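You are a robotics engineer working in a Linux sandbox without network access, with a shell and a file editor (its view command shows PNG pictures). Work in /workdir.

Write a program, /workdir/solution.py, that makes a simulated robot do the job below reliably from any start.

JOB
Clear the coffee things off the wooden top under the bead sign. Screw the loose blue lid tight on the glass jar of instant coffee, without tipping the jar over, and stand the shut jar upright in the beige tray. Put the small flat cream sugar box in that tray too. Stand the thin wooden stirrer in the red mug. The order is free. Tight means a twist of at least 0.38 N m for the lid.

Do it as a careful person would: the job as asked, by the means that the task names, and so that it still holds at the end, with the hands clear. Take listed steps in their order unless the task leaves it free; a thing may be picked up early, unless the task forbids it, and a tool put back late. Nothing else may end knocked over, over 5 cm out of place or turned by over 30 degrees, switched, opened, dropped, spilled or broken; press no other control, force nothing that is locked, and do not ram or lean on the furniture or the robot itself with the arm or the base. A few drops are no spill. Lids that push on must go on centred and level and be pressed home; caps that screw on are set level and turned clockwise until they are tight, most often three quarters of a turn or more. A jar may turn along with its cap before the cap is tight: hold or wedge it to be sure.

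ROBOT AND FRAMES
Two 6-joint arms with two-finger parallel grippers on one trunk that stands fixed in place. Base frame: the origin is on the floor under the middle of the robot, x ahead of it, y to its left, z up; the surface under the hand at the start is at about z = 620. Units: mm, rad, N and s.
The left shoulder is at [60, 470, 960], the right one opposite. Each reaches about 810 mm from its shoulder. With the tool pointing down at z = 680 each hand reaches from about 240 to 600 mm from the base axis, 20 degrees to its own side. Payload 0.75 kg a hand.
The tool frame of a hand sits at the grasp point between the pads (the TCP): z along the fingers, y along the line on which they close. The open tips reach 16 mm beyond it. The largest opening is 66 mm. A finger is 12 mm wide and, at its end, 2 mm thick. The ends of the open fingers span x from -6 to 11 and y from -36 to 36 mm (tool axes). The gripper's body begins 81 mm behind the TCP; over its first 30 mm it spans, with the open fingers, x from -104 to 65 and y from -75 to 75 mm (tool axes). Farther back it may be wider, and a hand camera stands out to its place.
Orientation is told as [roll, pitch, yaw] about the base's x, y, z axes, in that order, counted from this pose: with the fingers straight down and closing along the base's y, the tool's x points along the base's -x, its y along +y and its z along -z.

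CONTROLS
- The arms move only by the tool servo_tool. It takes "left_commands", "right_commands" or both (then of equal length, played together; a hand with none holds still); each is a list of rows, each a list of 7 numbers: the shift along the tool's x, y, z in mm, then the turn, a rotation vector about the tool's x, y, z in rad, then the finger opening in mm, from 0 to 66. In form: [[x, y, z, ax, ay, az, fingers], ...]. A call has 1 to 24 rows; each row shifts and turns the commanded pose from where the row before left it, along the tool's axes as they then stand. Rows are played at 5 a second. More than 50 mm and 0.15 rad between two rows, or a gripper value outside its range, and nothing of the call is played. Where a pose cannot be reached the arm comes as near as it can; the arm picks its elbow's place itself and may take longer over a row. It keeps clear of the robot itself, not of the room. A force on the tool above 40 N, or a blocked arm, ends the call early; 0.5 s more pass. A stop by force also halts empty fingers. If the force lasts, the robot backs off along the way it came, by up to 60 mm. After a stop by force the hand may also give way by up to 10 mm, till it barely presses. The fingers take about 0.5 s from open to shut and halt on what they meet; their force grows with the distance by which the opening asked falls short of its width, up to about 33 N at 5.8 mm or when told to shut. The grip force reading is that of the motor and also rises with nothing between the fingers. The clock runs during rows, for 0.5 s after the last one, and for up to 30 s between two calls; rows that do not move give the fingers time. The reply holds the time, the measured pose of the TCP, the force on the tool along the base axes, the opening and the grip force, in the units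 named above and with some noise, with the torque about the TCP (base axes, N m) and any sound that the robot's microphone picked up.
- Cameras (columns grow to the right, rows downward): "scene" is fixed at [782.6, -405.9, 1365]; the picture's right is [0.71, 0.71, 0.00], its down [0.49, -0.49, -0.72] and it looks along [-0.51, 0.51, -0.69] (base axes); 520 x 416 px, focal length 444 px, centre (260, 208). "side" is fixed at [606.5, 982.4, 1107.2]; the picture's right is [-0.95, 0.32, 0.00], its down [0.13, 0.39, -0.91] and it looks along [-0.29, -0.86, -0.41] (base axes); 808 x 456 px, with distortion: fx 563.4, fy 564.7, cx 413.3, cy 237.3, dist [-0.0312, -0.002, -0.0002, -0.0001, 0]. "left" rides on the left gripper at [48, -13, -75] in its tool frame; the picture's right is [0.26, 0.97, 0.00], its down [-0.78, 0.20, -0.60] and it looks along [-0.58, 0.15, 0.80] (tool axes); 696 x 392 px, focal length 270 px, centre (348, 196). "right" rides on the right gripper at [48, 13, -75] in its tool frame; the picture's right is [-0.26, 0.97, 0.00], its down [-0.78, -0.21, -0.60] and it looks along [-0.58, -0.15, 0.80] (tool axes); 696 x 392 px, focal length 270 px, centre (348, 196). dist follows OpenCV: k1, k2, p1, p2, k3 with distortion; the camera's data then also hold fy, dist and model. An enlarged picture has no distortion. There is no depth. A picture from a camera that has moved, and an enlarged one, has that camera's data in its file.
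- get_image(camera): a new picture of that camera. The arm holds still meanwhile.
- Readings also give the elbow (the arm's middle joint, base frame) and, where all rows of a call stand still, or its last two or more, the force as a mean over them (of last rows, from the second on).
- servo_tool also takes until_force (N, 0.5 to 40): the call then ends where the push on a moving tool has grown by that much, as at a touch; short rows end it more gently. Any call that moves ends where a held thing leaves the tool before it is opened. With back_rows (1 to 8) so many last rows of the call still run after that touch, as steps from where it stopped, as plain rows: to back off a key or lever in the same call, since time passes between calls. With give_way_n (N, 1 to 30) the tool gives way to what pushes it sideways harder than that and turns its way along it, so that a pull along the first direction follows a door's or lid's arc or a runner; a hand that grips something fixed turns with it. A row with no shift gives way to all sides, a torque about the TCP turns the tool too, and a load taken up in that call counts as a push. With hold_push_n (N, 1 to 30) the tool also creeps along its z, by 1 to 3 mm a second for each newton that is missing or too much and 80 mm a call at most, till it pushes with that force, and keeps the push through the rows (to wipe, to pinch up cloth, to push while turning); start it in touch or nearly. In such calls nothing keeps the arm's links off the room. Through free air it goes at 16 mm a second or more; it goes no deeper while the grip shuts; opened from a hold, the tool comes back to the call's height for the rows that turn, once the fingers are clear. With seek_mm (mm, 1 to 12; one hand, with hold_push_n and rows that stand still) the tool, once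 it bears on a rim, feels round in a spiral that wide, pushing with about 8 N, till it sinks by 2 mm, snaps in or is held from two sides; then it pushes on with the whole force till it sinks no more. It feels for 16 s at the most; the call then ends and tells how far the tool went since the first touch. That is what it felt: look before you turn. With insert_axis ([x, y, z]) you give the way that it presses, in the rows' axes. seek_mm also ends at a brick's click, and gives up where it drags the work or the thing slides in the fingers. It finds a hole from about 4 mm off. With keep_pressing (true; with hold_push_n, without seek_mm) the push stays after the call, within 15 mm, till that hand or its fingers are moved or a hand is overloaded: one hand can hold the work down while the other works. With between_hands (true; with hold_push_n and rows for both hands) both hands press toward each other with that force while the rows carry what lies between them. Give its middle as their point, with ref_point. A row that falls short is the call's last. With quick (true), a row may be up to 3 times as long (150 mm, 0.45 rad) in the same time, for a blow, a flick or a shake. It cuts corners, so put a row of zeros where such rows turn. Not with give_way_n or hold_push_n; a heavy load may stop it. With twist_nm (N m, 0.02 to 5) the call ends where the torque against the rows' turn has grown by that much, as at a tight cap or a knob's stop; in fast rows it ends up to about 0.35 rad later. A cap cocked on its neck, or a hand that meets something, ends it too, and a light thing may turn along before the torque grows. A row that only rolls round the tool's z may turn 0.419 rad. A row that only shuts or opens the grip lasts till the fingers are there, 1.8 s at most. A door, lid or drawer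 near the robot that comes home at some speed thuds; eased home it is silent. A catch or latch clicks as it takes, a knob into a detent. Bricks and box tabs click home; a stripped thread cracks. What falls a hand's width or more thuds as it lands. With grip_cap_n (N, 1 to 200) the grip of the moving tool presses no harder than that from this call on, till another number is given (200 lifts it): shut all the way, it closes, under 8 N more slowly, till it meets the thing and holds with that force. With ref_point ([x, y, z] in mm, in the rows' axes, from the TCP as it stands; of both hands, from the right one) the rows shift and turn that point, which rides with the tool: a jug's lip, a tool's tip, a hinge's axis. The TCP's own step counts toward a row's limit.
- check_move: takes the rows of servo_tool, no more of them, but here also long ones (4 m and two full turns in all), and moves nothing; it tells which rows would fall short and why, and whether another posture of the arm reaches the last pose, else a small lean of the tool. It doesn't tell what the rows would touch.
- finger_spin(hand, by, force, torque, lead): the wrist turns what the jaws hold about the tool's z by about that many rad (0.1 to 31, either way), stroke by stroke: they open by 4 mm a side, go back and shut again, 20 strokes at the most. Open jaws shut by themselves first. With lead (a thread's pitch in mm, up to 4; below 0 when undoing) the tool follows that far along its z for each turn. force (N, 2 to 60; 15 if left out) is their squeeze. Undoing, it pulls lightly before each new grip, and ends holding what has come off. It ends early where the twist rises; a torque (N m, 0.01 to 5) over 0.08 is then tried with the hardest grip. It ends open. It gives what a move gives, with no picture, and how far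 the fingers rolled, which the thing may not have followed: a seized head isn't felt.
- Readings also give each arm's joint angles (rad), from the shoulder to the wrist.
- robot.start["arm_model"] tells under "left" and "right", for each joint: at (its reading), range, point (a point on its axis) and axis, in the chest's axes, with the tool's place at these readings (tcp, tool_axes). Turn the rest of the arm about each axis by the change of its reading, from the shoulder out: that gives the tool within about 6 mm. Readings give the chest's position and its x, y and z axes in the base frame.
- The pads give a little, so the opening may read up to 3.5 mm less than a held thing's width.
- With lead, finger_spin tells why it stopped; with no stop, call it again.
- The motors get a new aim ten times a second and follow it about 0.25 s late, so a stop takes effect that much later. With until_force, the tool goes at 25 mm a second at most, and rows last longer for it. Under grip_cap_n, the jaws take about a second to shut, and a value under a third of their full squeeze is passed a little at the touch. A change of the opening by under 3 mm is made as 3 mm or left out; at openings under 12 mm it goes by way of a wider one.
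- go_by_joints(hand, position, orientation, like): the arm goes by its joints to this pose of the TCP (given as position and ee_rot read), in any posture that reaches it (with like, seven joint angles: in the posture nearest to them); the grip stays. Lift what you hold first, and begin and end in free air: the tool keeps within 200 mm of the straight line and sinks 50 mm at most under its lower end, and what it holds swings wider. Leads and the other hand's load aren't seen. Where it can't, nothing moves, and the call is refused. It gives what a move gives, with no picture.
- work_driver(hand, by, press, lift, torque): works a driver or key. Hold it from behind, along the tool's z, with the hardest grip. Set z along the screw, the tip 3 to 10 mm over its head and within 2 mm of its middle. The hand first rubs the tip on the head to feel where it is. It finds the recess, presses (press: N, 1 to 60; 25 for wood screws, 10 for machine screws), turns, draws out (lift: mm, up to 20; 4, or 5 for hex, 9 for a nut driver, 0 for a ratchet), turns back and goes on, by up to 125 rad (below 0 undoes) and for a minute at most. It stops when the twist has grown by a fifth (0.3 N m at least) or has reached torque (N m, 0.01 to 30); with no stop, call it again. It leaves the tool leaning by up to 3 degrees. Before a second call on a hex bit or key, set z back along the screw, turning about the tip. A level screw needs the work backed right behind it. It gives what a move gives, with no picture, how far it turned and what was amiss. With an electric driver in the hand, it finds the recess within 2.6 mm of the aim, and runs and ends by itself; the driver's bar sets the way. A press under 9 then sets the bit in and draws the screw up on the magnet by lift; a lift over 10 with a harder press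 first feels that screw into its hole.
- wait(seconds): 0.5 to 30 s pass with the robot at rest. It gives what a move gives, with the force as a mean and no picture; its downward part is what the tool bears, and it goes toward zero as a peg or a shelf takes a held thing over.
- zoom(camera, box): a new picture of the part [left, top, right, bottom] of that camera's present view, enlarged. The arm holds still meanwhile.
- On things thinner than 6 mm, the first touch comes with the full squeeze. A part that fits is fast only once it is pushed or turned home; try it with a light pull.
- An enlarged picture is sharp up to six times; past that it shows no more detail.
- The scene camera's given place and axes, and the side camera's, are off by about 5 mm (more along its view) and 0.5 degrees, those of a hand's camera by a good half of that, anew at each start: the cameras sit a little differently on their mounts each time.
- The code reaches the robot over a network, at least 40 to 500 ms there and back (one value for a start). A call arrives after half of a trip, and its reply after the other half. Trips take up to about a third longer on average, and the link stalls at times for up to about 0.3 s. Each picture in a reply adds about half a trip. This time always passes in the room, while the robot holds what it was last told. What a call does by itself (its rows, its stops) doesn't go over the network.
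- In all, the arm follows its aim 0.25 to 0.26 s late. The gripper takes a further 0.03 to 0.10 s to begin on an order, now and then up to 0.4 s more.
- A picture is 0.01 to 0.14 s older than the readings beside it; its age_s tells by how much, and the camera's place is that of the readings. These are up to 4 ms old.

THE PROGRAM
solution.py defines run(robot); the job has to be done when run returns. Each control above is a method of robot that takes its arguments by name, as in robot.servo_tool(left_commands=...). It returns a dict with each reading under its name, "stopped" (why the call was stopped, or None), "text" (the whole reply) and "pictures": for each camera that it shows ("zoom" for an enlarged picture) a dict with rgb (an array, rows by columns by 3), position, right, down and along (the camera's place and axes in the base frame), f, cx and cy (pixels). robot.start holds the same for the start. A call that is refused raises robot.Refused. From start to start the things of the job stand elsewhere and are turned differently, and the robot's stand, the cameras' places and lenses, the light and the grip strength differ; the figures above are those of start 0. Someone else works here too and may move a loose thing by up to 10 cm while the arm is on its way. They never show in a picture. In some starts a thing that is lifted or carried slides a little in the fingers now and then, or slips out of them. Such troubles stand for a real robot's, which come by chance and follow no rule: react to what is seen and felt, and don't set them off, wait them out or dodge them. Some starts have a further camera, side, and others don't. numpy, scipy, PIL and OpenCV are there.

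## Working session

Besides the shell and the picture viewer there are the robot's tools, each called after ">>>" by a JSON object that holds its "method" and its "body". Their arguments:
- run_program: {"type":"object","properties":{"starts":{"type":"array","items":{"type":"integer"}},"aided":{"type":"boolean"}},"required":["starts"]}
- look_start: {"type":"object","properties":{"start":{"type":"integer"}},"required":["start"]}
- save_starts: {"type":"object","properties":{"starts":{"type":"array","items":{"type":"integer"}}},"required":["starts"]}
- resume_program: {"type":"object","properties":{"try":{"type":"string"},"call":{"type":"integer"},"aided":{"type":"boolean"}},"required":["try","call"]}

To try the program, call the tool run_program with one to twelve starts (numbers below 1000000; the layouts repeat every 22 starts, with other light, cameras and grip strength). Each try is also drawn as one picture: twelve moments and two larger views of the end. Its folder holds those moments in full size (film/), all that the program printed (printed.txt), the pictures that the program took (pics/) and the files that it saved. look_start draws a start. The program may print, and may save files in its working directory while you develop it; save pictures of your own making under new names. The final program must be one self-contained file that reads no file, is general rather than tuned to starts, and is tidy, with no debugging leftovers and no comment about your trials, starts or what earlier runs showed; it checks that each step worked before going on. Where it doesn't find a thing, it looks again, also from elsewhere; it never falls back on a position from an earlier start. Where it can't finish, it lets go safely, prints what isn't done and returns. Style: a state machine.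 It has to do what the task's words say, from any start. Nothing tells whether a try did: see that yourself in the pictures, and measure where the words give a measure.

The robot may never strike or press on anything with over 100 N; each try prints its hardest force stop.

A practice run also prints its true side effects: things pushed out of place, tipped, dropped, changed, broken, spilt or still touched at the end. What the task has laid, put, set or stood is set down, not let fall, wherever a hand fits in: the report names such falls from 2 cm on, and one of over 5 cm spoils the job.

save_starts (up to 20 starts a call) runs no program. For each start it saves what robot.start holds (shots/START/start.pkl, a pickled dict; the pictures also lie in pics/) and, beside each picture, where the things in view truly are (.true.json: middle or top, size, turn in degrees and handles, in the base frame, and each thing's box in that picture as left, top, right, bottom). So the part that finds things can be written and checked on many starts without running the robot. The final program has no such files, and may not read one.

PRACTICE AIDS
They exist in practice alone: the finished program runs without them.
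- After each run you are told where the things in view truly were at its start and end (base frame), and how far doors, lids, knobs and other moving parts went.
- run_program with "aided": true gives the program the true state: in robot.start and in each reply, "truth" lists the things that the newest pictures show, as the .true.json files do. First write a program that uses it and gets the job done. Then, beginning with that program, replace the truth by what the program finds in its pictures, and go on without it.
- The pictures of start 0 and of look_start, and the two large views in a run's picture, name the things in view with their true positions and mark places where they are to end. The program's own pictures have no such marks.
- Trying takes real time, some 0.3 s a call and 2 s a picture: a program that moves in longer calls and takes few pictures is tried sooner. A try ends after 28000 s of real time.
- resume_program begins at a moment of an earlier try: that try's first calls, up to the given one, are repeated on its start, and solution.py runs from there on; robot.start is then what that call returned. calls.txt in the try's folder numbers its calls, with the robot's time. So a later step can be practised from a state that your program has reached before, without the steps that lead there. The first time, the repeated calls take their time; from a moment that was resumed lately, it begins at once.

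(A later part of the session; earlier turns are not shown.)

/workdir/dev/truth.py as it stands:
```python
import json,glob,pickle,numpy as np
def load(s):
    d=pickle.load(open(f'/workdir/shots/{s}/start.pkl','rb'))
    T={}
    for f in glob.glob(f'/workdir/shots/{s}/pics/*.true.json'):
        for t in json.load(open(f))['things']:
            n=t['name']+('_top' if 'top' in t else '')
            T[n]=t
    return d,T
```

```bash
cd /workdir
python3 - <<'E'
import sys; sys.path.insert(0,'/workdir/dev')
from truth import *
for s in range(40):
    d,T=load(s)
    print(s, ' | '.join(f"{c} {p['rgb'].shape[:2]} f{p['f']} {p['cx']},{p['cy']} {p.get('model','')} {np.round(p['dist'],3) if 'dist' in p else ''}" for c,p in d['pictures'].items()), d['pictures']['side']['position'], d['chest position'])
E
```

```text
0 scene (416, 520) f443.7 260.0,208.0   | right (392, 696) f270.2 348.0,196.0   | left (392, 696) f270.2 348.0,196.0   | side (456, 808) f563.4 413.3,237.3 radial [-0.031 -0.002 -0.    -0.     0.   ] [ 606.5  982.4 1107.2] [0.0, 0.0, 959.9]
1 scene (416, 520) f516.0 260.0,208.0   | right (392, 696) f270.2 348.0,196.0   | left (392, 696) f270.2 348.0,196.0   | side (456, 808) f524.0 413.3,237.3 radial [-0.031 -0.002 -0.    -0.     0.   ] [ 232.1 -767.2 1203.5] [0.1, -0.0, 960.0]
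2 scene (416, 520) f478.7 260.0,208.0   | right (392, 696) f270.2 348.0,196.0   | left (392, 696) f270.2 348.0,196.0   | side (456, 808) f579.1 413.3,237.3 radial [-0.031 -0.002 -0.    -0.     0.   ] [ 891.5  796.3 1059.1] [-0.2, -0.1, 960.2]
3 scene (416, 520) f462.7 260.0,208.0   | right (392, 696) f270.2 348.0,196.0   | left (392, 696) f270.2 348.0,196.0   | side (456, 808) f610.1 413.3,237.3 radial [-0.031 -0.002 -0.    -0.     0.   ] [ 779.2 1205.7 1119.6] [-0.0, -0.0, 960.0]
4 scene (416, 520) f394.7 260.0,208.0   | right (392, 696) f270.2 348.0,196.0   | left (392, 696) f270.2 348.0,196.0   | side (456, 808) f527.5 413.3,237.3 radial [-0.031 -0.002 -0.    -0.     0.   ] [ 690.3  856.8 1146.4] [0.0, -0.1, 959.9]
5 scene (416, 520) f218.3 260.0,208.0   | right (392, 696) f270.2 348.0,196.0   | left (392, 696) f270.2 348.0,196.0   | side (456, 808) f610.1 413.3,237.3 radial [-0.031 -0.002 -0.    -0.     0.   ] [ 755.4 1286.  1135.5] [-0.2, -0.1, 959.8]
6 scene (416, 520) f447.3 260.0,208.0   | right (392, 696) f270.2 348.0,196.0   | left (392, 696) f270.2 348.0,196.0   | side (456, 808) f527.6 413.3,237.3 radial [-0.031 -0.002 -0.    -0.     0.   ] [ 346.6 -771.  1072.2] [0.1, 0.1, 960.0]
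7 scene (416, 520) f447.4 260.0,208.0   | right (392, 696) f270.2 348.0,196.0   | left (392, 696) f270.2 348.0,196.0   | side (456, 808) f610.1 413.3,237.3 radial [-0.031 -0.002 -0.    -0.     0.   ] [  121.1 -1012.2  1254.6] [0.1, 0.1, 960.2]
8 scene (416, 520) f571.5 260.0,208.0   | right (392, 696) f270.2 348.0,196.0   | left (392, 696) f270.2 348.0,196.0   | side (456, 808) f610.1 413.3,237.3 radial [-0.031 -0.002 -0.    -0.     0.   ] [ 738.9  839.4 1038.4] [-0.0, 0.1, 960.1]
9 scene (416, 520) f571.5 260.0,208.0   | right (392, 696) f270.2 348.0,196.0   | left (392, 696) f270.2 348.0,196.0   | side (456, 808) f490.4 413.3,237.3 radial [-0.031 -0.002 -0.    -0.     0.   ] [ 122.1 -779.3 1118.6] [-0.0, -0.0, 960.1]
10 scene (416, 520) f542.1 260.0,208.0   | right (392, 696) f270.2 348.0,196.0   | left (392, 696) f270.2 348.0,196.0   | side (456, 808) f483.4 413.3,237.3 radial [-0.031 -0.002 -0.    -0.     0.   ] [ 476.4  828.3 1178.1] [0.1, -0.2, 960.2]
11 scene (416, 520) f489.9 260.0,208.0   | right (392, 696) f270.2 348.0,196.0   | left (392, 696) f270.2 348.0,196.0   | side (456, 808) f610.1 413.3,237.3 radial [-0.031 -0.002 -0.    -0.     0.   ] [ 828.9 1195.1 1043.8] [-0.1, -0.0, 960.1]
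12 scene (416, 520) f426.8 260.0,208.0   | right (392, 696) f270.2 348.0,196.0   | left (392, 696) f270.2 348.0,196.0   | side (456, 808) f610.1 413.3,237.3 radial [-0.031 -0.002 -0.    -0.     0.   ] [  410.7 -1353.5  1437.1] [0.2, 0.1, 960.0]
13 scene (416, 520) f436.0 260.0,208.0   | right (392, 696) f270.2 348.0,196.0   | left (392, 696) f270.2 348.0,196.0   | side (456, 808) f493.2 413.3,237.3 radial [-0.031 -0.002 -0.    -0.     0.   ] [ 330.  -756.2 1117.9] [-0.0, -0.1, 960.1]
14 scene (416, 520) f496.9 260.0,208.0   | right (392, 696) f270.2 348.0,196.0   | left (392, 696) f270.2 348.0,196.0   | side (456, 808) f610.1 413.3,237.3 radial [-0.031 -0.002 -0.    -0.     0.   ] [  309.7 -1346.   1466.4] [-0.1, 0.1, 959.9]
15 scene (416, 520) f243.0 260.0,208.0   | right (392, 696) f270.2 348.0,196.0   | left (392, 696) f270.2 348.0,196.0   | side (456, 808) f492.6 413.3,237.3 radial [-0.031 -0.002 -0.    -0.     0.   ] [ 177.5  989.4 1196.1] [-0.1, 0.1, 960.1]
16 scene (416, 520) f417.2 260.0,208.0   | right (392, 696) f270.2 348.0,196.0   | left (392, 696) f270.2 348.0,196.0   | side (456, 808) f610.1 413.3,237.3 radial [-0.031 -0.002 -0.    -0.     0.   ] [ 614.8 1203.3 1332.1] [-0.1, -0.1, 960.1]
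17 scene (416, 520) f414.4 260.0,208.0   | right (392, 696) f270.2 348.0,196.0   | left (392, 696) f270.2 348.0,196.0   | side (456, 808) f610.1 413.3,237.3 radial [-0.031 -0.002 -0.    -0.     0.   ] [ 119.6 1152.2 1289. ] [-0.1, 0.1, 959.9]
18 scene (416, 520) f453.0 260.0,208.0   | right (392, 696) f270.2 348.0,196.0   | left (392, 696) f270.2 348.0,196.0   | side (456, 808) f610.1 413.3,237.3 radial [-0.031 -0.002 -0.    -0.     0.   ] [ 942.6 1128.  1280.1] [0.0, -0.0, 960.0]
19 scene (416, 520) f571.5 260.0,208.0   | right (392, 696) f270.2 348.0,196.0   | left (392, 696) f270.2 348.0,196.0   | side (456, 808) f545.9 413.3,237.3 radial [-0.031 -0.002 -0.    -0.     0.   ] [ 501.4 -751.3 1179.4] [-0.0, -0.0, 959.9]
20 scene (416, 520) f445.5 260.0,208.0   | right (392, 696) f270.2 348.0,196.0   | left (392, 696) f270.2 348.0,196.0   | side (456, 808) f610.1 413.3,237.3 radial [-0.031 -0.002 -0.    -0.     0.   ] [ 704.7 1267.4 1295.3] [0.0, -0.1, 960.1]
21 scene (416, 520) f467.6 260.0,208.0   | right (392, 696) f270.2 348.0,196.0   | left (392, 696) f270.2 348.0,196.0   | side (456, 808) f502.4 413.3,237.3 radial [-0.031 -0.002 -0.    -0.     0.   ] [ 303.3  922.1 1128.6] [0.1, 0.0, 960.0]
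22 scene (416, 520) f571.5 260.0,208.0   | right (392, 696) f270.2 348.0,196.0   | left (392, 696) f270.2 348.0,196.0   | side (456, 808) f490.4 413.3,237.3 radial [-0.031 -0.002 -0.    -0.     0.   ] [ 398.8  990.7 1192.9] [-0.0, 0.2, 959.9]
23 scene (416, 520) f492.1 260.0,208.0   | right (392, 696) f270.2 348.0,196.0   | left (392, 696) f270.2 348.0,196.0   | side (456, 808) f594.8 413.3,237.3 radial [-0.031 -0.002 -0.    -0.     0.   ] [ 816.6  818.9 1181.5] [0.1, 0.1, 960.1]
24 scene (416, 520) f571.5 260.0,208.0   | right (392, 696) f270.2 348.0,196.0   | left (392, 696) f270.2 348.0,196.0   | side (456, 808) f610.1 413.3,237.3 radial [-0.031 -0.002 -0.    -0.     0.   ] [ 827.  1185.9 1242.4] [-0.0, -0.0, 960.0]
25 scene (416, 520) f443.4 260.0,208.0   | right (392, 696) f270.2 348.0,196.0   | left (392, 696) f270.2 348.0,196.0   | side (456, 808) f464.7 413.3,237.3 radial [-0.031 -0.002 -0.    -0.     0.   ] [ 174.2 -792.5 1184.6] [-0.0, 0.1, 960.0]
26 scene (416, 520) f456.4 260.0,208.0   | right (392, 696) f270.2 348.0,196.0   | left (392, 696) f270.2 348.0,196.0   | side (456, 808) f499.0 413.3,237.3 radial [-0.031 -0.002 -0.    -0.     0.   ] [ 217.2 -924.4 1032.3] [-0.1, -0.1, 960.0]
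27 scene (416, 520) f196.7 260.0,208.0   | right (392, 696) f270.2 348.0,196.0   | left (392, 696) f270.2 348.0,196.0   | side (456, 808) f518.0 413.3,237.3 radial [-0.031 -0.002 -0.    -0.     0.   ] [ 458.9 -810.5 1040.4] [0.0, 0.1, 960.0]
28 scene (416, 520) f498.9 260.0,208.0   | right (392, 696) f270.2 348.0,196.0   | left (392, 696) f270.2 348.0,196.0   | side (456, 808) f610.1 413.3,237.3 radial [-0.031 -0.002 -0.    -0.     0.   ] [  164.4 -1102.8  1126.2] [0.0, 0.0, 960.0]
29 scene (416, 520) f445.6 260.0,208.0   | right (392, 696) f270.2 348.0,196.0   | left (392, 696) f270.2 348.0,196.0   | side (456, 808) f490.8 413.3,237.3 radial [-0.031 -0.002 -0.    -0.     0.   ] [ 272.6 -686.4 1175.5] [-0.1, 0.0, 960.0]
30 scene (416, 520) f492.5 260.0,208.0   | right (392, 696) f270.2 348.0,196.0   | left (392, 696) f270.2 348.0,196.0   | side (456, 808) f610.1 413.3,237.3 radial [-0.031 -0.002 -0.    -0.     0.   ] [ 829.3 1110.3 1296.6] [-0.0, -0.1, 960.0]
31 scene (416, 520) f452.5 260.0,208.0   | right (392, 696) f270.2 348.0,196.0   | left (392, 696) f270.2 348.0,196.0   | side (456, 808) f493.3 413.3,237.3 radial [-0.031 -0.002 -0.    -0.     0.   ] [  99.8  914.  1157.6] [-0.0, -0.1, 960.3]
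32 scene (416, 520) f571.5 260.0,208.0   | right (392, 696) f270.2 348.0,196.0   | left (392, 696) f270.2 348.0,196.0   | side (456, 808) f610.1 413.3,237.3 radial [-0.031 -0.002 -0.    -0.     0.   ] [ 138.7 1209.  1046. ] [0.1, 0.1, 960.1]
33 scene (416, 520) f494.8 260.0,208.0   | right (392, 696) f270.2 348.0,196.0   | left (392, 696) f270.2 348.0,196.0   | side (456, 808) f569.0 413.3,237.3 radial [-0.031 -0.002 -0.    -0.     0.   ] [ 169.3 -820.1 1118.7] [-0.2, -0.1, 960.1]
34 scene (416, 520) f571.5 260.0,208.0   | right (392, 696) f270.2 348.0,196.0   | left (392, 696) f270.2 348.0,196.0   | side (456, 808) f511.4 413.3,237.3 radial [-0.031 -0.002 -0.    -0.     0.   ] [ 449.4 -646.6 1166.2] [0.1, -0.2, 959.9]
35 scene (416, 520) f502.3 260.0,208.0   | right (392, 696) f270.2 348.0,196.0   | left (392, 696) f270.2 348.0,196.0   | side (456, 808) f488.7 413.3,237.3 radial [-0.031 -0.002 -0.    -0.     0.   ] [ 482.  -758.7 1048.5] [0.0, 0.1, 959.9]
36 scene (416, 520) f571.5 260.0,208.0   | right (392, 696) f270.2 348.0,196.0   | left (392, 696) f270.2 348.0,196.0   | side (456, 808) f585.9 413.3,237.3 radial [-0.031 -0.002 -0.    -0.     0.   ] [ 223.  -674.7 1108.8] [-0.1, -0.1, 959.9]
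37 scene (416, 520) f234.7 260.0,208.0   | right (392, 696) f270.2 348.0,196.0   | left (392, 696) f270.2 348.0,196.0   | side (456, 808) f542.8 413.3,237.3 radial [-0.031 -0.002 -0.    -0.     0.   ] [ 391.5 -725.8 1169. ] [-0.0, -0.1, 960.0]
38 scene (416, 520) f541.2 260.0,208.0   | right (392, 696) f270.2 348.0,196.0   | left (392, 696) f270.2 348.0,196.0   | side (456, 808) f484.2 413.3,237.3 radial [-0.031 -0.002 -0.    -0.     0.   ] [ 305.2 -824.8 1044.9] [0.0, 0.1, 960.1]
39 scene (416, 520) f468.1 260.0,208.0   | right (392, 696) f270.2 348.0,196.0   | left (392, 696) f270.2 348.0,196.0   | side (456, 808) f610.1 413.3,237.3 radial [-0.031 -0.002 -0.    -0.     0.   ] [ 494.4 1174.9 1257.7] [0.1, 0.0, 960.0]
```

```bash
cd /workdir; python3 - <<'E'
import sys; sys.path.insert(0,'/workdir/dev')
from truth import *
from PIL import Image, ImageDraw
im=Image.new('RGB',(522*4,294*6))
for i in range(12):
    d,T=load(i*2+1)
    for j,c in enumerate(['right','left']):
        p=Image.fromarray(d['pictures'][c]['rgb']).resize((522,294)); ImageDraw.Draw(p).text((5,5),str(i*2+1)+c,fill=(255,255,0))
        k=2*i+j
        im.paste(p,(522*(k%4),294*(k//4)))
im.save('dev/t.png')
E
```

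```text
(no output)
```

View /workdir/dev/t.png

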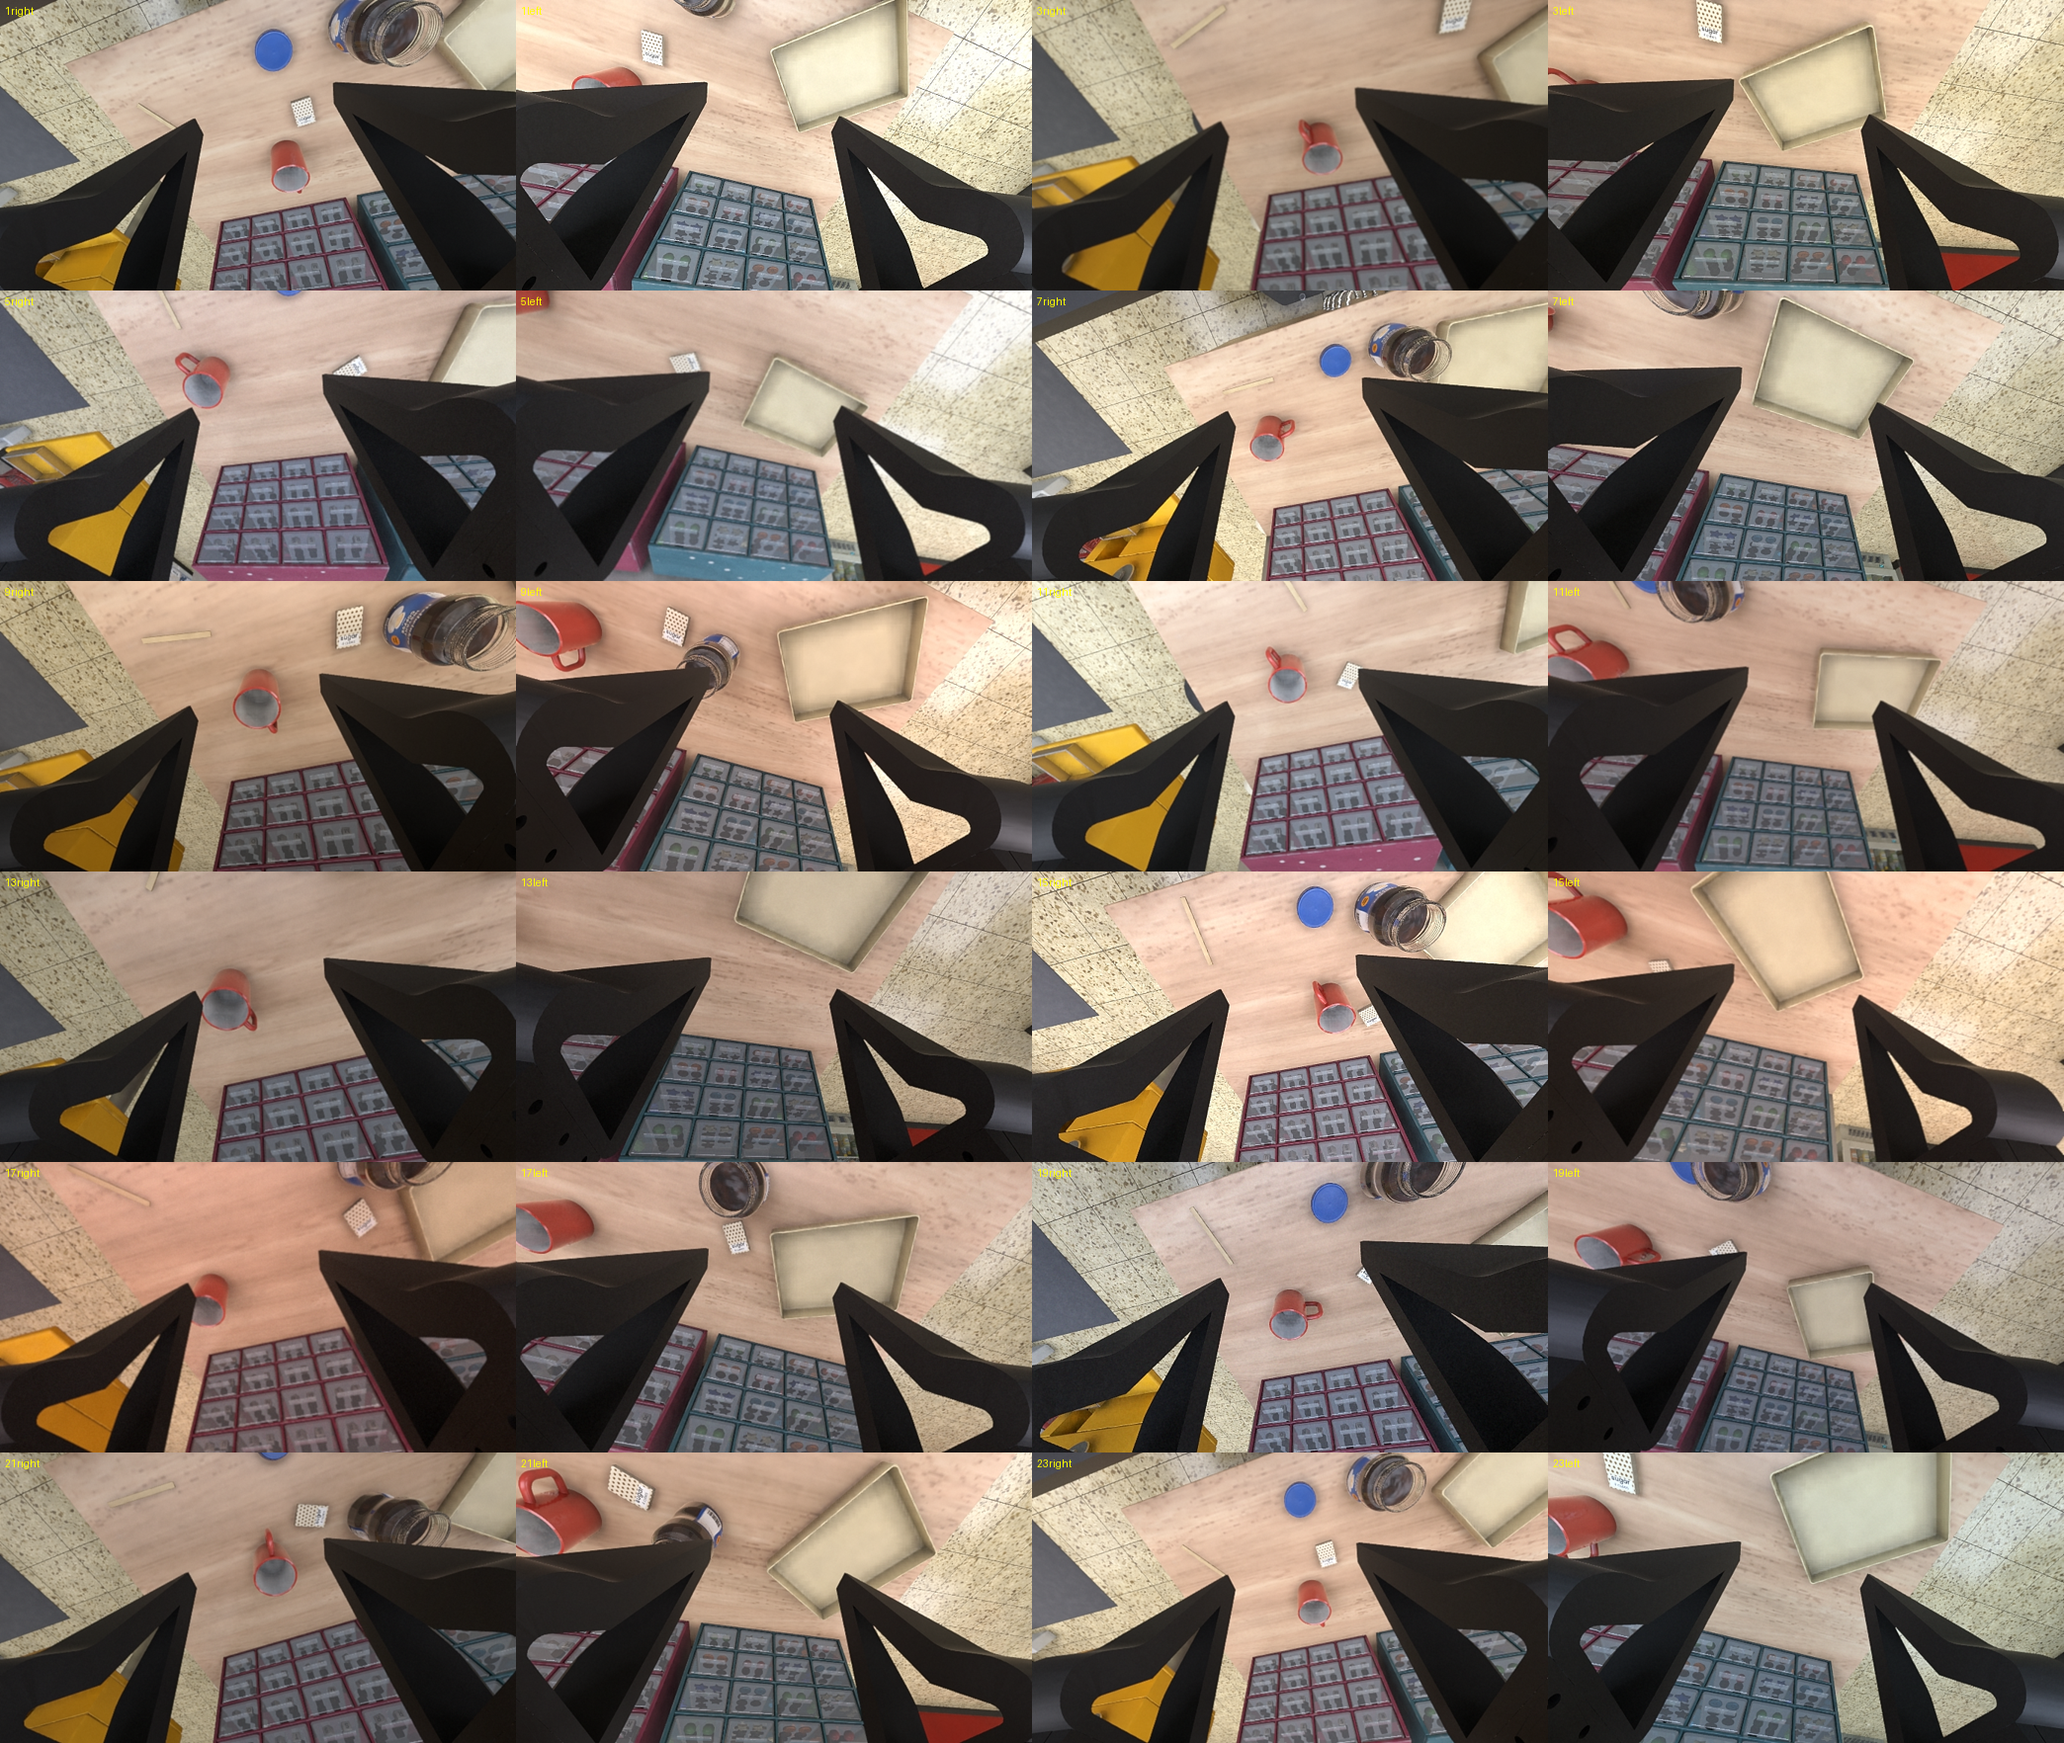

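```bash
cd /workdir; cat > dev/lib.py <<'E'
import numpy as np, pickle
from scipy.spatial.transform import Rotation as Rot
def Rx(a): c,s=np.cos(a),np.sin(a); return np.array([[1,0,0],[0,c,-s],[0,s,c]])
def Ry(a): c,s=np.cos(a),np.sin(a); return np.array([[c,0,s],[0,1,0],[-s,0,c]])
def Rz(a): c,s=np.cos(a),np.sin(a); return np.array([[c,-s,0],[s,c,0],[0,0,1]])
def expm(v): return Rot.from_rotvec(v).as_matrix()
def logm(R): return Rot.from_matrix(R).as_rotvec()
DOWN=np.diag([-1.,1,-1])
def rpy(r,p,y): return Rz(y)@Ry(p)@Rx(r)@DOWN
TOOL=np.array([[0,0,1.],[0,1,0],[-1,0,0]])
SIDE={'left':-1,'right':1}
L1=np.hypot(60,300); A1=np.arctan2(60,300); L2=300.; L3=199.7
def shoulder(h): return np.array([60.,-470.*SIDE[h],960.])
def fk(h,q,full=False):
    s=SIDE[h]
    R1=Rz(s*q[0]); R2=R1@Ry(q[1]); e=shoulder(h)+R2@[60,0,300]
    R3=R2@Ry(q[2]-np.pi/2); w=e+R3@[L2,0,0]
    R4=R3@Rx(s*q[3]); R5=R4@Ry(q[4]); R6=R5@Rx(s*q[5])
    p=w+R6@[L3,0,0]
    if full:
        return p,R6@TOOL,np.array([shoulder(h),shoulder(h),e,w,w,w]),np.array([s*R1[:,2],R2[:,1],R3[:,1],s*R4[:,0],R5[:,1],s*R6[:,0]])
    return p,R6@TOOL
def wrap(a): return (a+np.pi)%(2*np.pi)-np.pi
def ik(h,p,R,near=None):
    s=SIDE[h]; w=np.asarray(p)-L3*R[:,2]-shoulder(h)
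    psi=np.arctan2(w[1],w[0]); r=np.hypot(w[0],w[1]); d=np.hypot(r,w[2])
    c=(d*d-L1*L1-L2*L2)/(2*L1*L2)
    if abs(c)>1: return None
    b=np.arccos(c); a=np.arctan2(r,w[2])-np.arctan2(L2*np.sin(b),L1+L2*c)
    q2=a-A1; q3=b+A1
    M=(Rz(psi)@Ry(q2+q3-np.pi/2)).T@R@TOOL.T
    q5=np.arccos(np.clip(M[0,0],-1,1)); q4=np.arctan2(M[1,0],-M[2,0]); q6=np.arctan2(M[0,1],M[0,2])
    A=np.array([s*psi,q2,q3,s*q4,q5,s*q6]); B=np.array([s*psi,q2,q3,wrap(s*q4+np.pi),-q5,wrap(s*q6+np.pi)])
    ref=0 if near is None else near[3]
    return A if abs(A[3]-ref)<=abs(B[3]-ref) else B
def joints(r,h): return np.delete(np.array(r[h+'_joint angles'],float),2)
def pose(r,h): return np.array(r[h+'_position'],float), rpy(*r[h+'_ee_rot'])
class Arm:
    def __init__(s,robot,h):
        s.robot=robot; s.h=h; s.r=robot.start; s.p,s.R=pose(s.r,h); s.g=66.
    def rows(s,p,R,step=40,turn=0.13,n=None):
        v=logm(s.R.T@R); d=np.asarray(p,float)-s.p
        n=n or max(1,int(np.ceil(max(np.linalg.norm(d)/step,np.linalg.norm(v)/turn))))
        out=[]
        for i in range(n):
            Ri=s.R@expm(v*i/n)
            out.append([*(Ri.T@d/n),*(v/n),s.g])
        return [[float(x) for x in r] for r in out]
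    def go(s,p,R,step=40,turn=0.13,hold=0,**kw):
        rows=s.rows(p,R,step,turn)+[[0,0,0,0,0,0,s.g]]*hold
        s.p,s.R=np.array(p,float),R
        for i in range(0,len(rows),24):
            s.r=s.robot.servo_tool(**{s.h+'_commands':rows[i:i+24]},**kw)
            if s.r['stopped']:
                print('STOP',s.h,s.r['stopped']); s.p,s.R=pose(s.r,s.h); break
        return s.r
    def grip(s,g,n=1,**kw):
        s.g=float(g); s.r=s.robot.servo_tool(**{s.h+'_commands':[[0,0,0,0,0,0,s.g]]*n},**kw); return s.r
E
python3 - <<'E'
import sys; sys.path.insert(0,'/workdir/dev')
from truth import *; from lib import *
np.set_printoptions(precision=4,suppress=True,linewidth=200)
for s in range(8):
    d,T=load(s)
    for h in ['left','right']:
        m=d['arm_model'][h]; q=np.delete(m['at'],2); p,R=fk(h,q); pm,Rm=pose(d,h)
        c=d['pictures'][h]; Rc=np.array([c['right'],c['down'],c['along']]).T
        print(s,h,(p-pm).round(2),logm(R@Rm.T),np.abs(ik(h,p,R)-q).max().round(5), (R.T@(c['position']-p)).round(1), np.degrees(logm(R.T@Rc)).round(2))
E
cat > solution.py <<'E'
import sys; sys.path.insert(0,'/workdir/dev')
from lib import *
def run(robot):
    rng=np.random.default_rng(1); log=[]
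    A={h:Arm(robot,h) for h in ['left','right']}
    A['left'].go([350,480,980],rpy(0,0,0))
    for h in ['right','left']:
        a=A[h]; s=SIDE[h]
        for i in range(26):
            while True:
                p=np.array([rng.uniform(290,520),-s*rng.uniform(-120,380),rng.uniform(850,1000)])
                R=rpy(rng.uniform(-.4,.4),rng.uniform(-.5,.3),rng.uniform(-1,1)+s*0.5)
                q=ik(h,p,R)
                if q is not None and q[2]>0.6 and q[1]<1.15 and 0.4<q[4]<2 and abs(q[5])<2.5 and np.linalg.norm(p-a.p)<330: break
            r=a.go(p,R,hold=4)
            im=robot.get_image(camera=h)
            r2=a.grip(66)
            log.append(dict(h=h,cmd=(p,R),r=r,r2=r2,pic=im['pictures'][h]))
            print(h,(joints(r,h)-q).round(3),r[h+'_force'])
        a.go([350,-s*480,980],rpy(0,0,0))
    pickle.dump(dict(start=robot.start,log=log),open('log.pkl','wb'))
E
```

```text
0 left [0.15 0.08 0.08] [ 0.0008  0.0006 -0.0014] 0.0 [ 48.7 -12.9 -74.4] [-31.24 -24.11  72.34]
0 right [ 0.11  0.39 -0.26] [-0.0003  0.0016  0.0001] 0.0 [ 47.6  12.1 -74.3] [-25.77 -33.49 100.79]
1 left [ 0.4  -0.15  0.25] [ 0.0002  0.0016 -0.0009] 0.0 [ 48.6 -12.5 -74.3] [-31.1  -24.08  72.36]
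1 right [ 0.18  0.37 -0.08] [-0.0004  0.0001  0.0014] 0.0 [ 47.8  11.3 -74. ] [-25.64 -33.51 100.78]
2 left [0.47 0.04 0.04] [ 0.0006  0.0015 -0.0003] 0.0 [ 48.5 -12.7 -74.4] [-31.17 -24.04  72.39]
2 right [ 0.09  0.34 -0.01] [0.0005 0.0009 0.0002] 0.0 [ 48.6  13.5 -74.3] [-25.68 -33.45 100.86]
3 left [ 0.4  -0.18  0.01] [ 0.0003  0.0005 -0.0009] 0.0 [ 48.5 -12.7 -74.4] [-31.08 -23.99  72.31]
3 right [ 0.27  0.15 -0.06] [-0.      0.0007  0.0015] 0.0 [ 47.7  13.3 -74. ] [-25.59 -33.42 100.75]
4 left [ 0.25 -0.49 -0.03] [-0.0008  0.001  -0.001 ] 0.0 [ 48.6 -12.5 -74.5] [-31.14 -23.99  72.37]
4 right [ 0.3   0.48 -0.16] [0.001  0.0004 0.0006] 0.0 [ 47.4  11.8 -74.1] [-25.66 -33.43 100.83]
5 left [ 0.31 -0.28  0.18] [-0.      0.0012 -0.0007] 0.0 [ 48.4 -12.6 -74.3] [-31.24 -23.98  72.33]
5 right [ 0.28  0.21 -0.09] [0.0005 0.001  0.0004] 0.0 [ 47.6  12.7 -74.2] [-25.79 -33.4  100.76]
6 left [ 0.31 -0.11  0.02] [ 0.0002 -0.0002  0.0002] 0.0 [ 48.3 -12.7 -74.4] [-31.12 -24.09  72.38]
6 right [0.37 0.52 0.02] [-0.0005  0.0016  0.0015] 0.0 [ 49.   13.2 -74.2] [-25.68 -33.53 100.83]
7 left [ 0.24 -0.16 -0.02] [ 0.0005  0.0008 -0.0014] 0.0 [ 48.5 -13.  -74.3] [-31.19 -23.97  72.46]
7 right [-0.04  0.38 -0.14] [-0.0002  0.0015  0.0004] 0.0 [ 47.4  12.7 -74.3] [-25.71 -33.38 100.91]
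```

>>> {"method": "run_program", "body": {"starts": [0,1], "aided": true}}

```text
start 0: the program ran to its end; ended at 219 s after 159 calls; force stops 0; side effects: none; picture: runs/005_start0/film.png
truly, at the start (base frame, mm): coffee jar middle [256.0, 176.0, 701.0], turned 21.0 degrees; wooden stirrer middle [470.0, -134.0, 622.0], turned -174.0 degrees; staff mug0 top [362.0, -33.0, 626.0], turned -2.0 degrees; finished work tray top [361.0, 405.0, 622.0], turned -40.0 degrees; sugar box middle [619.0, 189.0, 626.0], turned -34.0 degrees; mug middle [381.0, -34.0, 668.0], turned -2.0 degrees; lid middle [310.0, 60.0, 633.0], turned -90.0 degrees; finished work tray middle [361.0, 405.0, 640.0], turned -40.0 degrees
truly, at the end (base frame, mm): coffee jar middle [256.0, 176.0, 701.0], turned 21.0 degrees; wooden stirrer middle [470.0, -134.0, 622.0], turned -174.0 degrees; staff mug0 top [362.0, -33.0, 626.0], turned -2.0 degrees; finished work tray top [361.0, 405.0, 622.0], turned -40.0 degrees; sugar box middle [619.0, 189.0, 626.0], turned -34.0 degrees; capsule machine crank middle [580.0, -530.0, 901.0], turned to 0.0 degrees (shut 0.0, open 1110.0); hopper capsule middle [649.0, -470.0, 1065.0], turned -91.0 degrees; finished work tray middle [361.0, 405.0, 640.0], turned -40.0 degrees; hopper capsule middle [700.0, -470.0, 1065.0], turned -90.0 degrees; hopper capsule middle [750.0, -470.0, 1065.0], turned -90.0 degrees
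truly, parts that move: capsule machine crank turns from 0 (shut) to 1110 (open) degrees: 0 at the start, 0 to 0 on the way, 0 at the end; second top right small parts cabinet drawer slides from 0 (shut) to 125 (open) mm: 0 at the start, 0 to 0 on the way, 0 at the end; second second right small parts cabinet drawer slides from 0 (shut) to 125 (open) mm: 0 at the start, 0 to 0 on the way, 0 at the end; second top third small parts cabinet drawer slides from 0 (shut) to 125 (open) mm: 0 at the start, 0 to 0 on the way, 0 at the end; second top second small parts cabinet drawer slides from 0 (shut) to 125 (open) mm: 0 at the start, 0 to 0 on the way, 0 at the end; second second third small parts cabinet drawer slides from 0 (shut) to 125 (open) mm: 0 at the start, 0 to 0 on the way, 0 at the end; top plan chest drawer slides from 0 (shut) to 613 (open) mm: 0 at the start, 0 to 0 on the way, 0 at the end; top right small parts cabinet drawer slides from 0 (shut) to 125 (open) mm: 0 at the start, 0 to 0 on the way, 0 at the end
6  0.005 -0.002  0.003] [13.3, 14.2, -3.9]
right [-0.     0.022 -0.001  0.022 -0.001 -0.013] [12.3, 9.3, -0.7]
right [-0.005  0.013 -0.002  0.017 -0.012 -0.016] [12.5, 5.7, 0.5]
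right [-0.007 -0.011  0.016  0.006 -0.01  -0.017] [-14.0, -14.6, -0.7]
right [-0.001  0.027 -0.01   0.028  0.007 -0.024] [13.8, 12.6, -3.2]
right [-0.     0.005 -0.003  0.021  0.003 -0.013] [10.2, 9.1, -5.7]
right [-0.002 -0.012  0.013  0.013 -0.006 -0.017] [-20.7, -10.7, -5.5]
right [-0.006  0.015 -0.003  0.017  0.003 -0.015] [12.6, 3.3, 0.9]
right [-0.002 -0.015  0.015  0.007 -0.013 -0.005] [-7.5, -12.9, -1.4]
right [-0.003 -0.02   0.023 -0.001 -0.017  0.006] [-11.2, -21.8, -1.5]
right [-0.001  0.021 -0.002  0.    -0.003 -0.002] [8.4, 13.9, -3.3]
left [-0.007 -0.007  0.001 -0.013  0.008  0.004] [-10.7, 5.0, 2.0]
left [-0.002 -0.009  0.017 -0.01  -0.008  0.005] [-5.8, 12.4, -2.6]
left [-0.002 -0.004  0.013 -0.013 -0.005  0.003] [-5.1, 10.4, 0.5]
left [ 0.005 -0.002 -0.004 -0.006  0.002  0.005] [-20.9, 9.6, -1.9]
left [-0.006  0.006 -0.    -0.003  0.001 -0.01 ] [-11.9, 9.4, -1.0]
left [ 0.001  0.021 -0.001 -0.006  0.001 -0.   ] [13.0, -2.4, -3.0]
left [-0.001 -0.014  0.019 -0.011 -0.006 -0.   ] [-8.6, 11.3, -2.2]
left [ 0.005  0.001 -0.003 -0.013  0.006  0.011] [-20.3, 13.1, -5.4]
left [ 0.003  0.026 -0.007 -0.002  0.004 -0.006] [10.2, -11.8, 1.3]
left [-0.003 -0.004  0.02  -0.012 -0.011 -0.001] [-10.3, 19.1, -2.6]
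left [ 0.009  0.034 -0.016 -0.009  0.006  0.013] [8.1, -10.9, -2.9]
left [ 0.002  0.003 -0.005 -0.012  0.003  0.008] [-7.7, 11.4, -2.1]
left [-0.005 -0.003  0.008 -0.007 -0.002 -0.012] [-7.4, 13.3, -2.3]
left [ 0.    -0.001  0.007 -0.009 -0.001 -0.003] [-5.0, 15.5, -1.9]
left [ 0.003  0.005 -0.013 -0.008  0.006  0.001] [-17.3, 7.5, -1.7]
left [-0.003  0.028 -0.009 -0.017  0.013  0.006] [10.4, -11.7, -2.5]
left [ 0.005 -0.011  0.007 -0.005  0.004 -0.006] [-9.0, 9.5, -0.2]
left [ 0.002  0.002 -0.002 -0.01   0.003 -0.004] [-19.1, 11.7, -1.5]
left [ 0.001  0.045 -0.007 -0.011  0.016  0.008] [4.6, -5.1, -4.3]
left [-0.002  0.025  0.012 -0.009  0.001 -0.   ] [14.7, -16.3, -1.0]
left [ 0.001  0.027 -0.001 -0.019  0.007  0.006] [11.0, -13.3, -2.0]
left [ 0.003  0.025 -0.004 -0.004  0.002 -0.004] [3.8, -3.5, -5.2]
left [-0.003 -0.001  0.002 -0.015  0.012 -0.002] [-7.3, 11.8, 2.2]
left [ 0.003  0.002  0.002 -0.003 -0.     0.001] [-13.5, 13.9, -1.4]
left [ 0.012  0.019 -0.007 -0.02   0.009  0.018] [9.7, -7.2, -3.1]
left [-0.002 -0.007  0.008 -0.004 -0.006 -0.006] [-13.1, 2.7, 1.2]

start 1: the program ran to its end; ended at 233 s after 159 calls; force stops 0; side effects: none; picture: runs/005_start1/film.png
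truly, at the start (base frame, mm): coffee jar middle [311.0, 96.0, 701.0], turned -14.0 degrees; wooden stirrer middle [384.0, -304.0, 622.0], turned -149.0 degrees; staff mug0 top [543.0, -69.0, 626.0], turned 9.0 degrees; finished work tray top [365.0, 383.0, 622.0], turned -51.0 degrees; sugar box middle [445.0, -9.0, 626.0], turned 93.0 degrees; lid middle [310.0, -40.0, 633.0], turned -90.0 degrees; mug middle [561.0, -66.0, 668.0], turned 9.0 degrees; finished work tray middle [365.0, 383.0, 640.0], turned -51.0 degrees
truly, at the end (base frame, mm): coffee jar middle [311.0, 96.0, 701.0], turned -14.0 degrees; wooden stirrer middle [384.0, -304.0, 622.0], turned -149.0 degrees; staff mug0 top [543.0, -69.0, 626.0], turned 9.0 degrees; finished work tray top [365.0, 383.0, 622.0], turned -51.0 degrees; sugar box middle [445.0, -9.0, 626.0], turned 93.0 degrees; capsule machine crank middle [580.0, -630.0, 901.0], turned to 0.0 degrees (shut 0.0, open 1110.0); finished work tray middle [365.0, 383.0, 640.0], turned -51.0 degrees
truly, parts that move: capsule machine crank turns from 0 (shut) to 1110 (open) degrees: 0 at the start, 0 to 0 on the way, 0 at the end; second top right small parts cabinet drawer slides from 0 (shut) to 125 (open) mm: 0 at the start, 0 to 0 on the way, 0 at the end; top plan chest drawer slides from 0 (shut) to 613 (open) mm: 0 at the start, 0 to 0 on the way, 0 at the end; top right small parts cabinet drawer slides from 0 (shut) to 125 (open) mm: 0 at the start, 0 to 0 on the way, 0 at the end; top second small parts cabinet drawer slides from 0 (shut) to 125 (open) mm: 0 at the start, 0 to 0 on the way, 0 at the end; top third small parts cabinet drawer slides from 0 (shut) to 125 (open) mm: 0 at the start, 0 to 0 on the way,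 0 at the end
  0.007 -0.    -0.002] [-18.6, -13.6, -1.7]
right [-0.003  0.028 -0.011  0.001  0.003  0.001] [13.1, 13.7, -3.7]
right [-0.004  0.024 -0.006  0.02   0.006 -0.013] [13.4, 9.1, -0.5]
right [-0.007  0.015 -0.007  0.016 -0.003 -0.016] [11.7, 5.0, -1.0]
right [-0.007 -0.007 -0.003  0.006  0.001 -0.011] [-13.2, -12.6, -0.5]
right [ 0.     0.022  0.001  0.016  0.002 -0.013] [12.0, 12.0, -4.4]
right [ 0.002  0.015 -0.003  0.014 -0.011 -0.01 ] [9.9, 8.3, -6.3]
right [ 0.001 -0.005 -0.003  0.011  0.001 -0.007] [-18.7, -10.3, -3.9]
right [-0.008  0.013 -0.006  0.013  0.007 -0.013] [11.9, 3.9, 0.6]
right [-0.001 -0.017  0.005  0.003  0.001 -0.003] [-6.0, -11.4, 0.4]
right [-0.003 -0.013  0.011 -0.004 -0.004  0.006] [-9.2, -19.1, -1.2]
left [-0.001 -0.005  0.001  0.009  0.003 -0.002] [-14.1, 10.1, -4.1]
left [-0.002 -0.008 -0.011 -0.004  0.014 -0.004] [3.0, -4.3, 6.0]
left [ 0.002  0.012 -0.005 -0.001  0.006  0.   ] [0.7, -1.8, -5.2]
left [-0.004 -0.009  0.002 -0.002  0.008 -0.   ] [-6.9, 14.1, -2.3]
left [-0.004 -0.009  0.003 -0.001  0.003 -0.009] [-6.3, 13.7, -1.8]
left [ 0.001  0.002 -0.008 -0.001  0.009 -0.003] [-22.8, 11.1, -1.5]
left [-0.003  0.003 -0.001  0.004  0.006 -0.007] [-13.6, 11.4, -1.4]
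left [-0.     0.021 -0.012  0.013  0.009 -0.014] [12.5, -3.8, -3.3]
left [-0.006 -0.012  0.009 -0.001 -0.002 -0.013] [-9.2, 11.8, -3.5]
left [ 0.002  0.    -0.01  -0.004  0.013  0.002] [1.7, -2.1, 3.9]
left [-0.006  0.019 -0.007  0.007  0.007 -0.012] [11.0, -11.1, 2.9]
left [-0.003 -0.002 -0.001 -0.004  0.005 -0.006] [-9.7, 20.7, -4.4]
left [-0.     0.017 -0.011  0.002  0.01  -0.002] [8.1, -11.9, -0.9]
left [-0.002 -0.011  0.004 -0.008  0.007 -0.001] [-8.6, 11.3, -2.7]
left [-0.005 -0.005  0.001 -0.001  0.003 -0.01 ] [-5.1, 12.3, -2.9]
left [-0.002 -0.008  0.007  0.002 -0.001 -0.006] [-6.8, 16.9, -3.5]
left [ 0.003 -0.005 -0.     0.004  0.001 -0.006] [-18.1, 8.2, -1.9]
left [-0.003  0.023 -0.013 -0.003  0.014 -0.001] [11.1, -11.8, -1.5]
left [ 0.002 -0.009 -0.     0.007  0.001 -0.013] [-8.0, 8.3, -1.5]
left [ 0.003 -0.003 -0.004 -0.003  0.005 -0.004] [-20.9, 13.5, -2.1]
left [-0.002  0.036 -0.002 -0.004  0.01   0.003] [8.2, -7.3, -3.1]
left [-0.002  0.035 -0.021  0.003  0.018 -0.007] [16.6, -16.1, -0.3]
left [ 0.004  0.024 -0.01  -0.012  0.008  0.006] [10.4, -11.3, -1.2]
left [ 0.002  0.026 -0.011  0.007  0.007 -0.005] [6.8, -5.6, -4.8]
left [-0.001 -0.009  0.004 -0.008  0.016 -0.005] [-7.2, 13.5, 0.5]
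left [ 0.003 -0.009  0.007  0.004 -0.    -0.007] [-15.1, 15.7, -1.5]
```

```bash
cd /workdir; cat > dev/sfm.py <<'E'
import sys; sys.path.insert(0,'/workdir/dev')
from lib import *
import cv2, time
from scipy.optimize import least_squares
import scipy.sparse as sp
np.set_printoptions(precision=3,suppress=True,linewidth=200)
def camR(c): 
    R=np.array([c['right'],c['down'],c['along']]).T; u,_,v=np.linalg.svd(R); return u@v
def finger_mask(pics):
    m=np.max([cv2.GaussianBlur(p['rgb'].max(2),(0,0),2) for p in pics],0)
    med=np.percentile([p['rgb'].max(2) for p in pics],80,axis=0)
    return cv2.erode((med>75).astype(np.uint8),np.ones((13,13)))
def feats(p,mask):
    g=cv2.cvtColor(p['rgb'],cv2.COLOR_RGB2GRAY)
    k,d=cv2.SIFT_create(contrastThreshold=0.006,enable_precise_upscale=True).detectAndCompute(g,mask)
    d=np.sqrt(d/d.sum(1,keepdims=True))
    uv=np.array([x.pt for x in k])+0.5
    return (uv-[p['cx'],p['cy']])/p['f'],d
def tracks(pics,F):
    n=len(pics); par={}
    def find(a):
        while par.setdefault(a,a)!=a: par[a]=par[par[a]]; a=par[a]
        return a
    for i in range(n):
        for j in range(i):
            S=F[i][1]@F[j][1].T; b=S.argmax(1); s1=S[np.arange(len(b)),b]; back=S.argmax(0); S[np.arange(len(b)),b]=0; s2=S.max(1)
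            ok=np.where((np.sqrt(np.maximum(2-2*s1,0))<0.75*np.sqrt(2-2*s2))&(back[b]==np.arange(len(b))))[0]
            if len(ok)<25: continue
            E,m=cv2.findEssentialMat(F[i][0][ok],F[j][0][b[ok]],np.eye(3),cv2.RANSAC,0.999,0.8/270)
            if m is None or m.sum()<20: continue
            for a in ok[m.ravel()>0]: par[find((i,a))]=find((j,b[a]))
    G={}
    for a in list(par): G.setdefault(find(a),[]).append(a)
    return [g for g in G.values() if len(g)>=3 and len({a[0] for a in g})==len(g)]
def triang(C,R,ci,pi,uv,n):
    d=np.einsum('nij,nj->ni',R[ci],np.c_[uv,np.ones(len(uv))]); d/=np.linalg.norm(d,axis=1)[:,None]
    P=np.eye(3)-d[:,:,None]*d[:,None,:]
    A=np.zeros((n,3,3)); b=np.zeros((n,3)); np.add.at(A,pi,P); np.add.at(b,pi,np.einsum('nij,nj->ni',P,C[ci]))
    return np.linalg.solve(A+1e-9*np.eye(3),b[:,:,None])[:,:,0]
def skew(v):
    z=np.zeros(len(v)); return np.stack([z,-v[:,2],v[:,1],v[:,2],z,-v[:,0],-v[:,1],v[:,0],z],1).reshape(-1,3,3)
def ba(C0,R0,ci,pi,uv,iters=25):
    C,R=C0.copy(),R0.copy(); n=pi.max()+1; m=len(C); X=triang(C,R,ci,pi,uv,n)
    for it in range(iters):
        D=X[pi]-C[ci]; Y=np.einsum('nji,nj->ni',R[ci],D); z=np.maximum(Y[:,2],30)
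        r=(Y[:,:2]/z[:,None]-uv)*270; e=np.linalg.norm(r,axis=1); sc=max(0.4,20*0.6**it); w=1/np.sqrt(1+(e/sc)**2)*(Y[:,2]>30)
        J=np.zeros((len(r),2,3)); J[:,0,0]=J[:,1,1]=1/z; J[:,:,2]=-Y[:,:2]/z[:,None]**2; J=270*np.einsum('nab,ncb->nac',J,R[ci])*w[:,None,None]
        Jc=np.concatenate([-J,J@skew(D)],2); r=r*w[:,None]
        rows=np.arange(2*len(r)).reshape(-1,2,1)
        A=sp.csr_matrix((Jc.ravel(),(np.broadcast_to(rows,Jc.shape).ravel(),np.broadcast_to(ci[:,None,None]*6+np.arange(6),Jc.shape).ravel())),shape=(2*len(r),6*m))
        B=sp.csr_matrix((J.ravel(),(np.broadcast_to(rows,J.shape).ravel(),np.broadcast_to(pi[:,None,None]*3+np.arange(3),J.shape).ravel())),shape=(2*len(r),3*n))
        V=np.zeros((n,3,3)); np.add.at(V,pi,J.transpose(0,2,1)@J); V=np.linalg.inv(V+1e-5*np.eye(3)); Vi=sp.bsr_matrix((V,np.arange(n),np.arange(n+1)))
        W=A.T@B; pr=np.tile([1/30]*3+[1/.1]*3,m)**2*.1
        dev=np.c_[C-C0,[logm(a@b.T) for a,b in zip(R,R0)]].ravel()
        H=(A.T@A-W@Vi@W.T).toarray()+np.diag(pr); gb=B.T@r.ravel(); g=A.T@r.ravel()-W@(Vi@gb)+pr*dev
        d=-np.linalg.solve(H,g); X+=-(Vi@(gb+W.T@d)).reshape(-1,3); d=d.reshape(-1,6)
        C+=d[:,:3]; R=np.array([expm(a)@b for a,b in zip(d[:,3:],R)])
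    return C,R,X,e
if __name__=='__main__':
  for run in sys.argv[1:]:
    D=pickle.load(open(f'{run}/log.pkl','rb')); out={}
    for h in ['right','left']:
        L=[l for l in D['log'] if l['h']==h]; pics=[l['pic'] for l in L]
        mask=finger_mask(pics); t=time.time(); F=[feats(p,mask) for p in pics]; T=tracks(pics,F)
        ci=np.array([a[0] for g in T for a in g]); pi=np.array([k for k,g in enumerate(T) for a in g]); uv=np.array([F[a[0]][0][a[1]] for g in T for a in g])
        C0=np.array([p['position'] for p in pics]); R0=np.array([camR(p) for p in pics])
        C,R,X,e=ba(C0,R0,ci,pi,uv)
        print(run,h,'feats',np.mean([len(f[0]) for f in F]),'tracks',len(T),'med err',np.median(e),'per cam',np.bincount(ci[e<1]),time.time()-t)
        out[h]=dict(C=C,R=R,X=X,ci=ci,pi=pi,uv=uv,e=e)
    pickle.dump(out,open(f'{run}/sfm.pkl','wb'))
E
python3 dev/sfm.py runs/005_start0 runs/005_start1
```

```text
runs/005_start0 right feats 1765.5384615384614 tracks 722 med err 0.14417107834818177 per cam [ 83  37  17  47  42  33  18 188 191 190 154   8 153 289  28  20  51 218 145  20  89 216 114 170  27  63] 8.526592254638672
runs/005_start0 left feats 2386.923076923077 tracks 2075 med err 0.2160618168196133 per cam [221 474 478 157 257 233 385 236 306 307 350 441 267 218 129 494 362 231 282 381 329 315 489 347 239 235] 15.01034426689148
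runs/005_start1 right feats 1827.576923076923 tracks 1673 med err 0.15762909491145582 per cam [143 224 256 129 258 224 215 188 275 400 343 286 190 122 478 187 130 264 393 233 151 212 314 280 242 206] 11.47022008895874
runs/005_start1 left feats 1797.6923076923076 tracks 1292 med err 0.23917561224056078 per cam [245 182 185 246 250 130 146 173 258 199 189 185 224 285 204 142  99 291 292 211 237 291 226 255 267 324] 8.23499846458435
```

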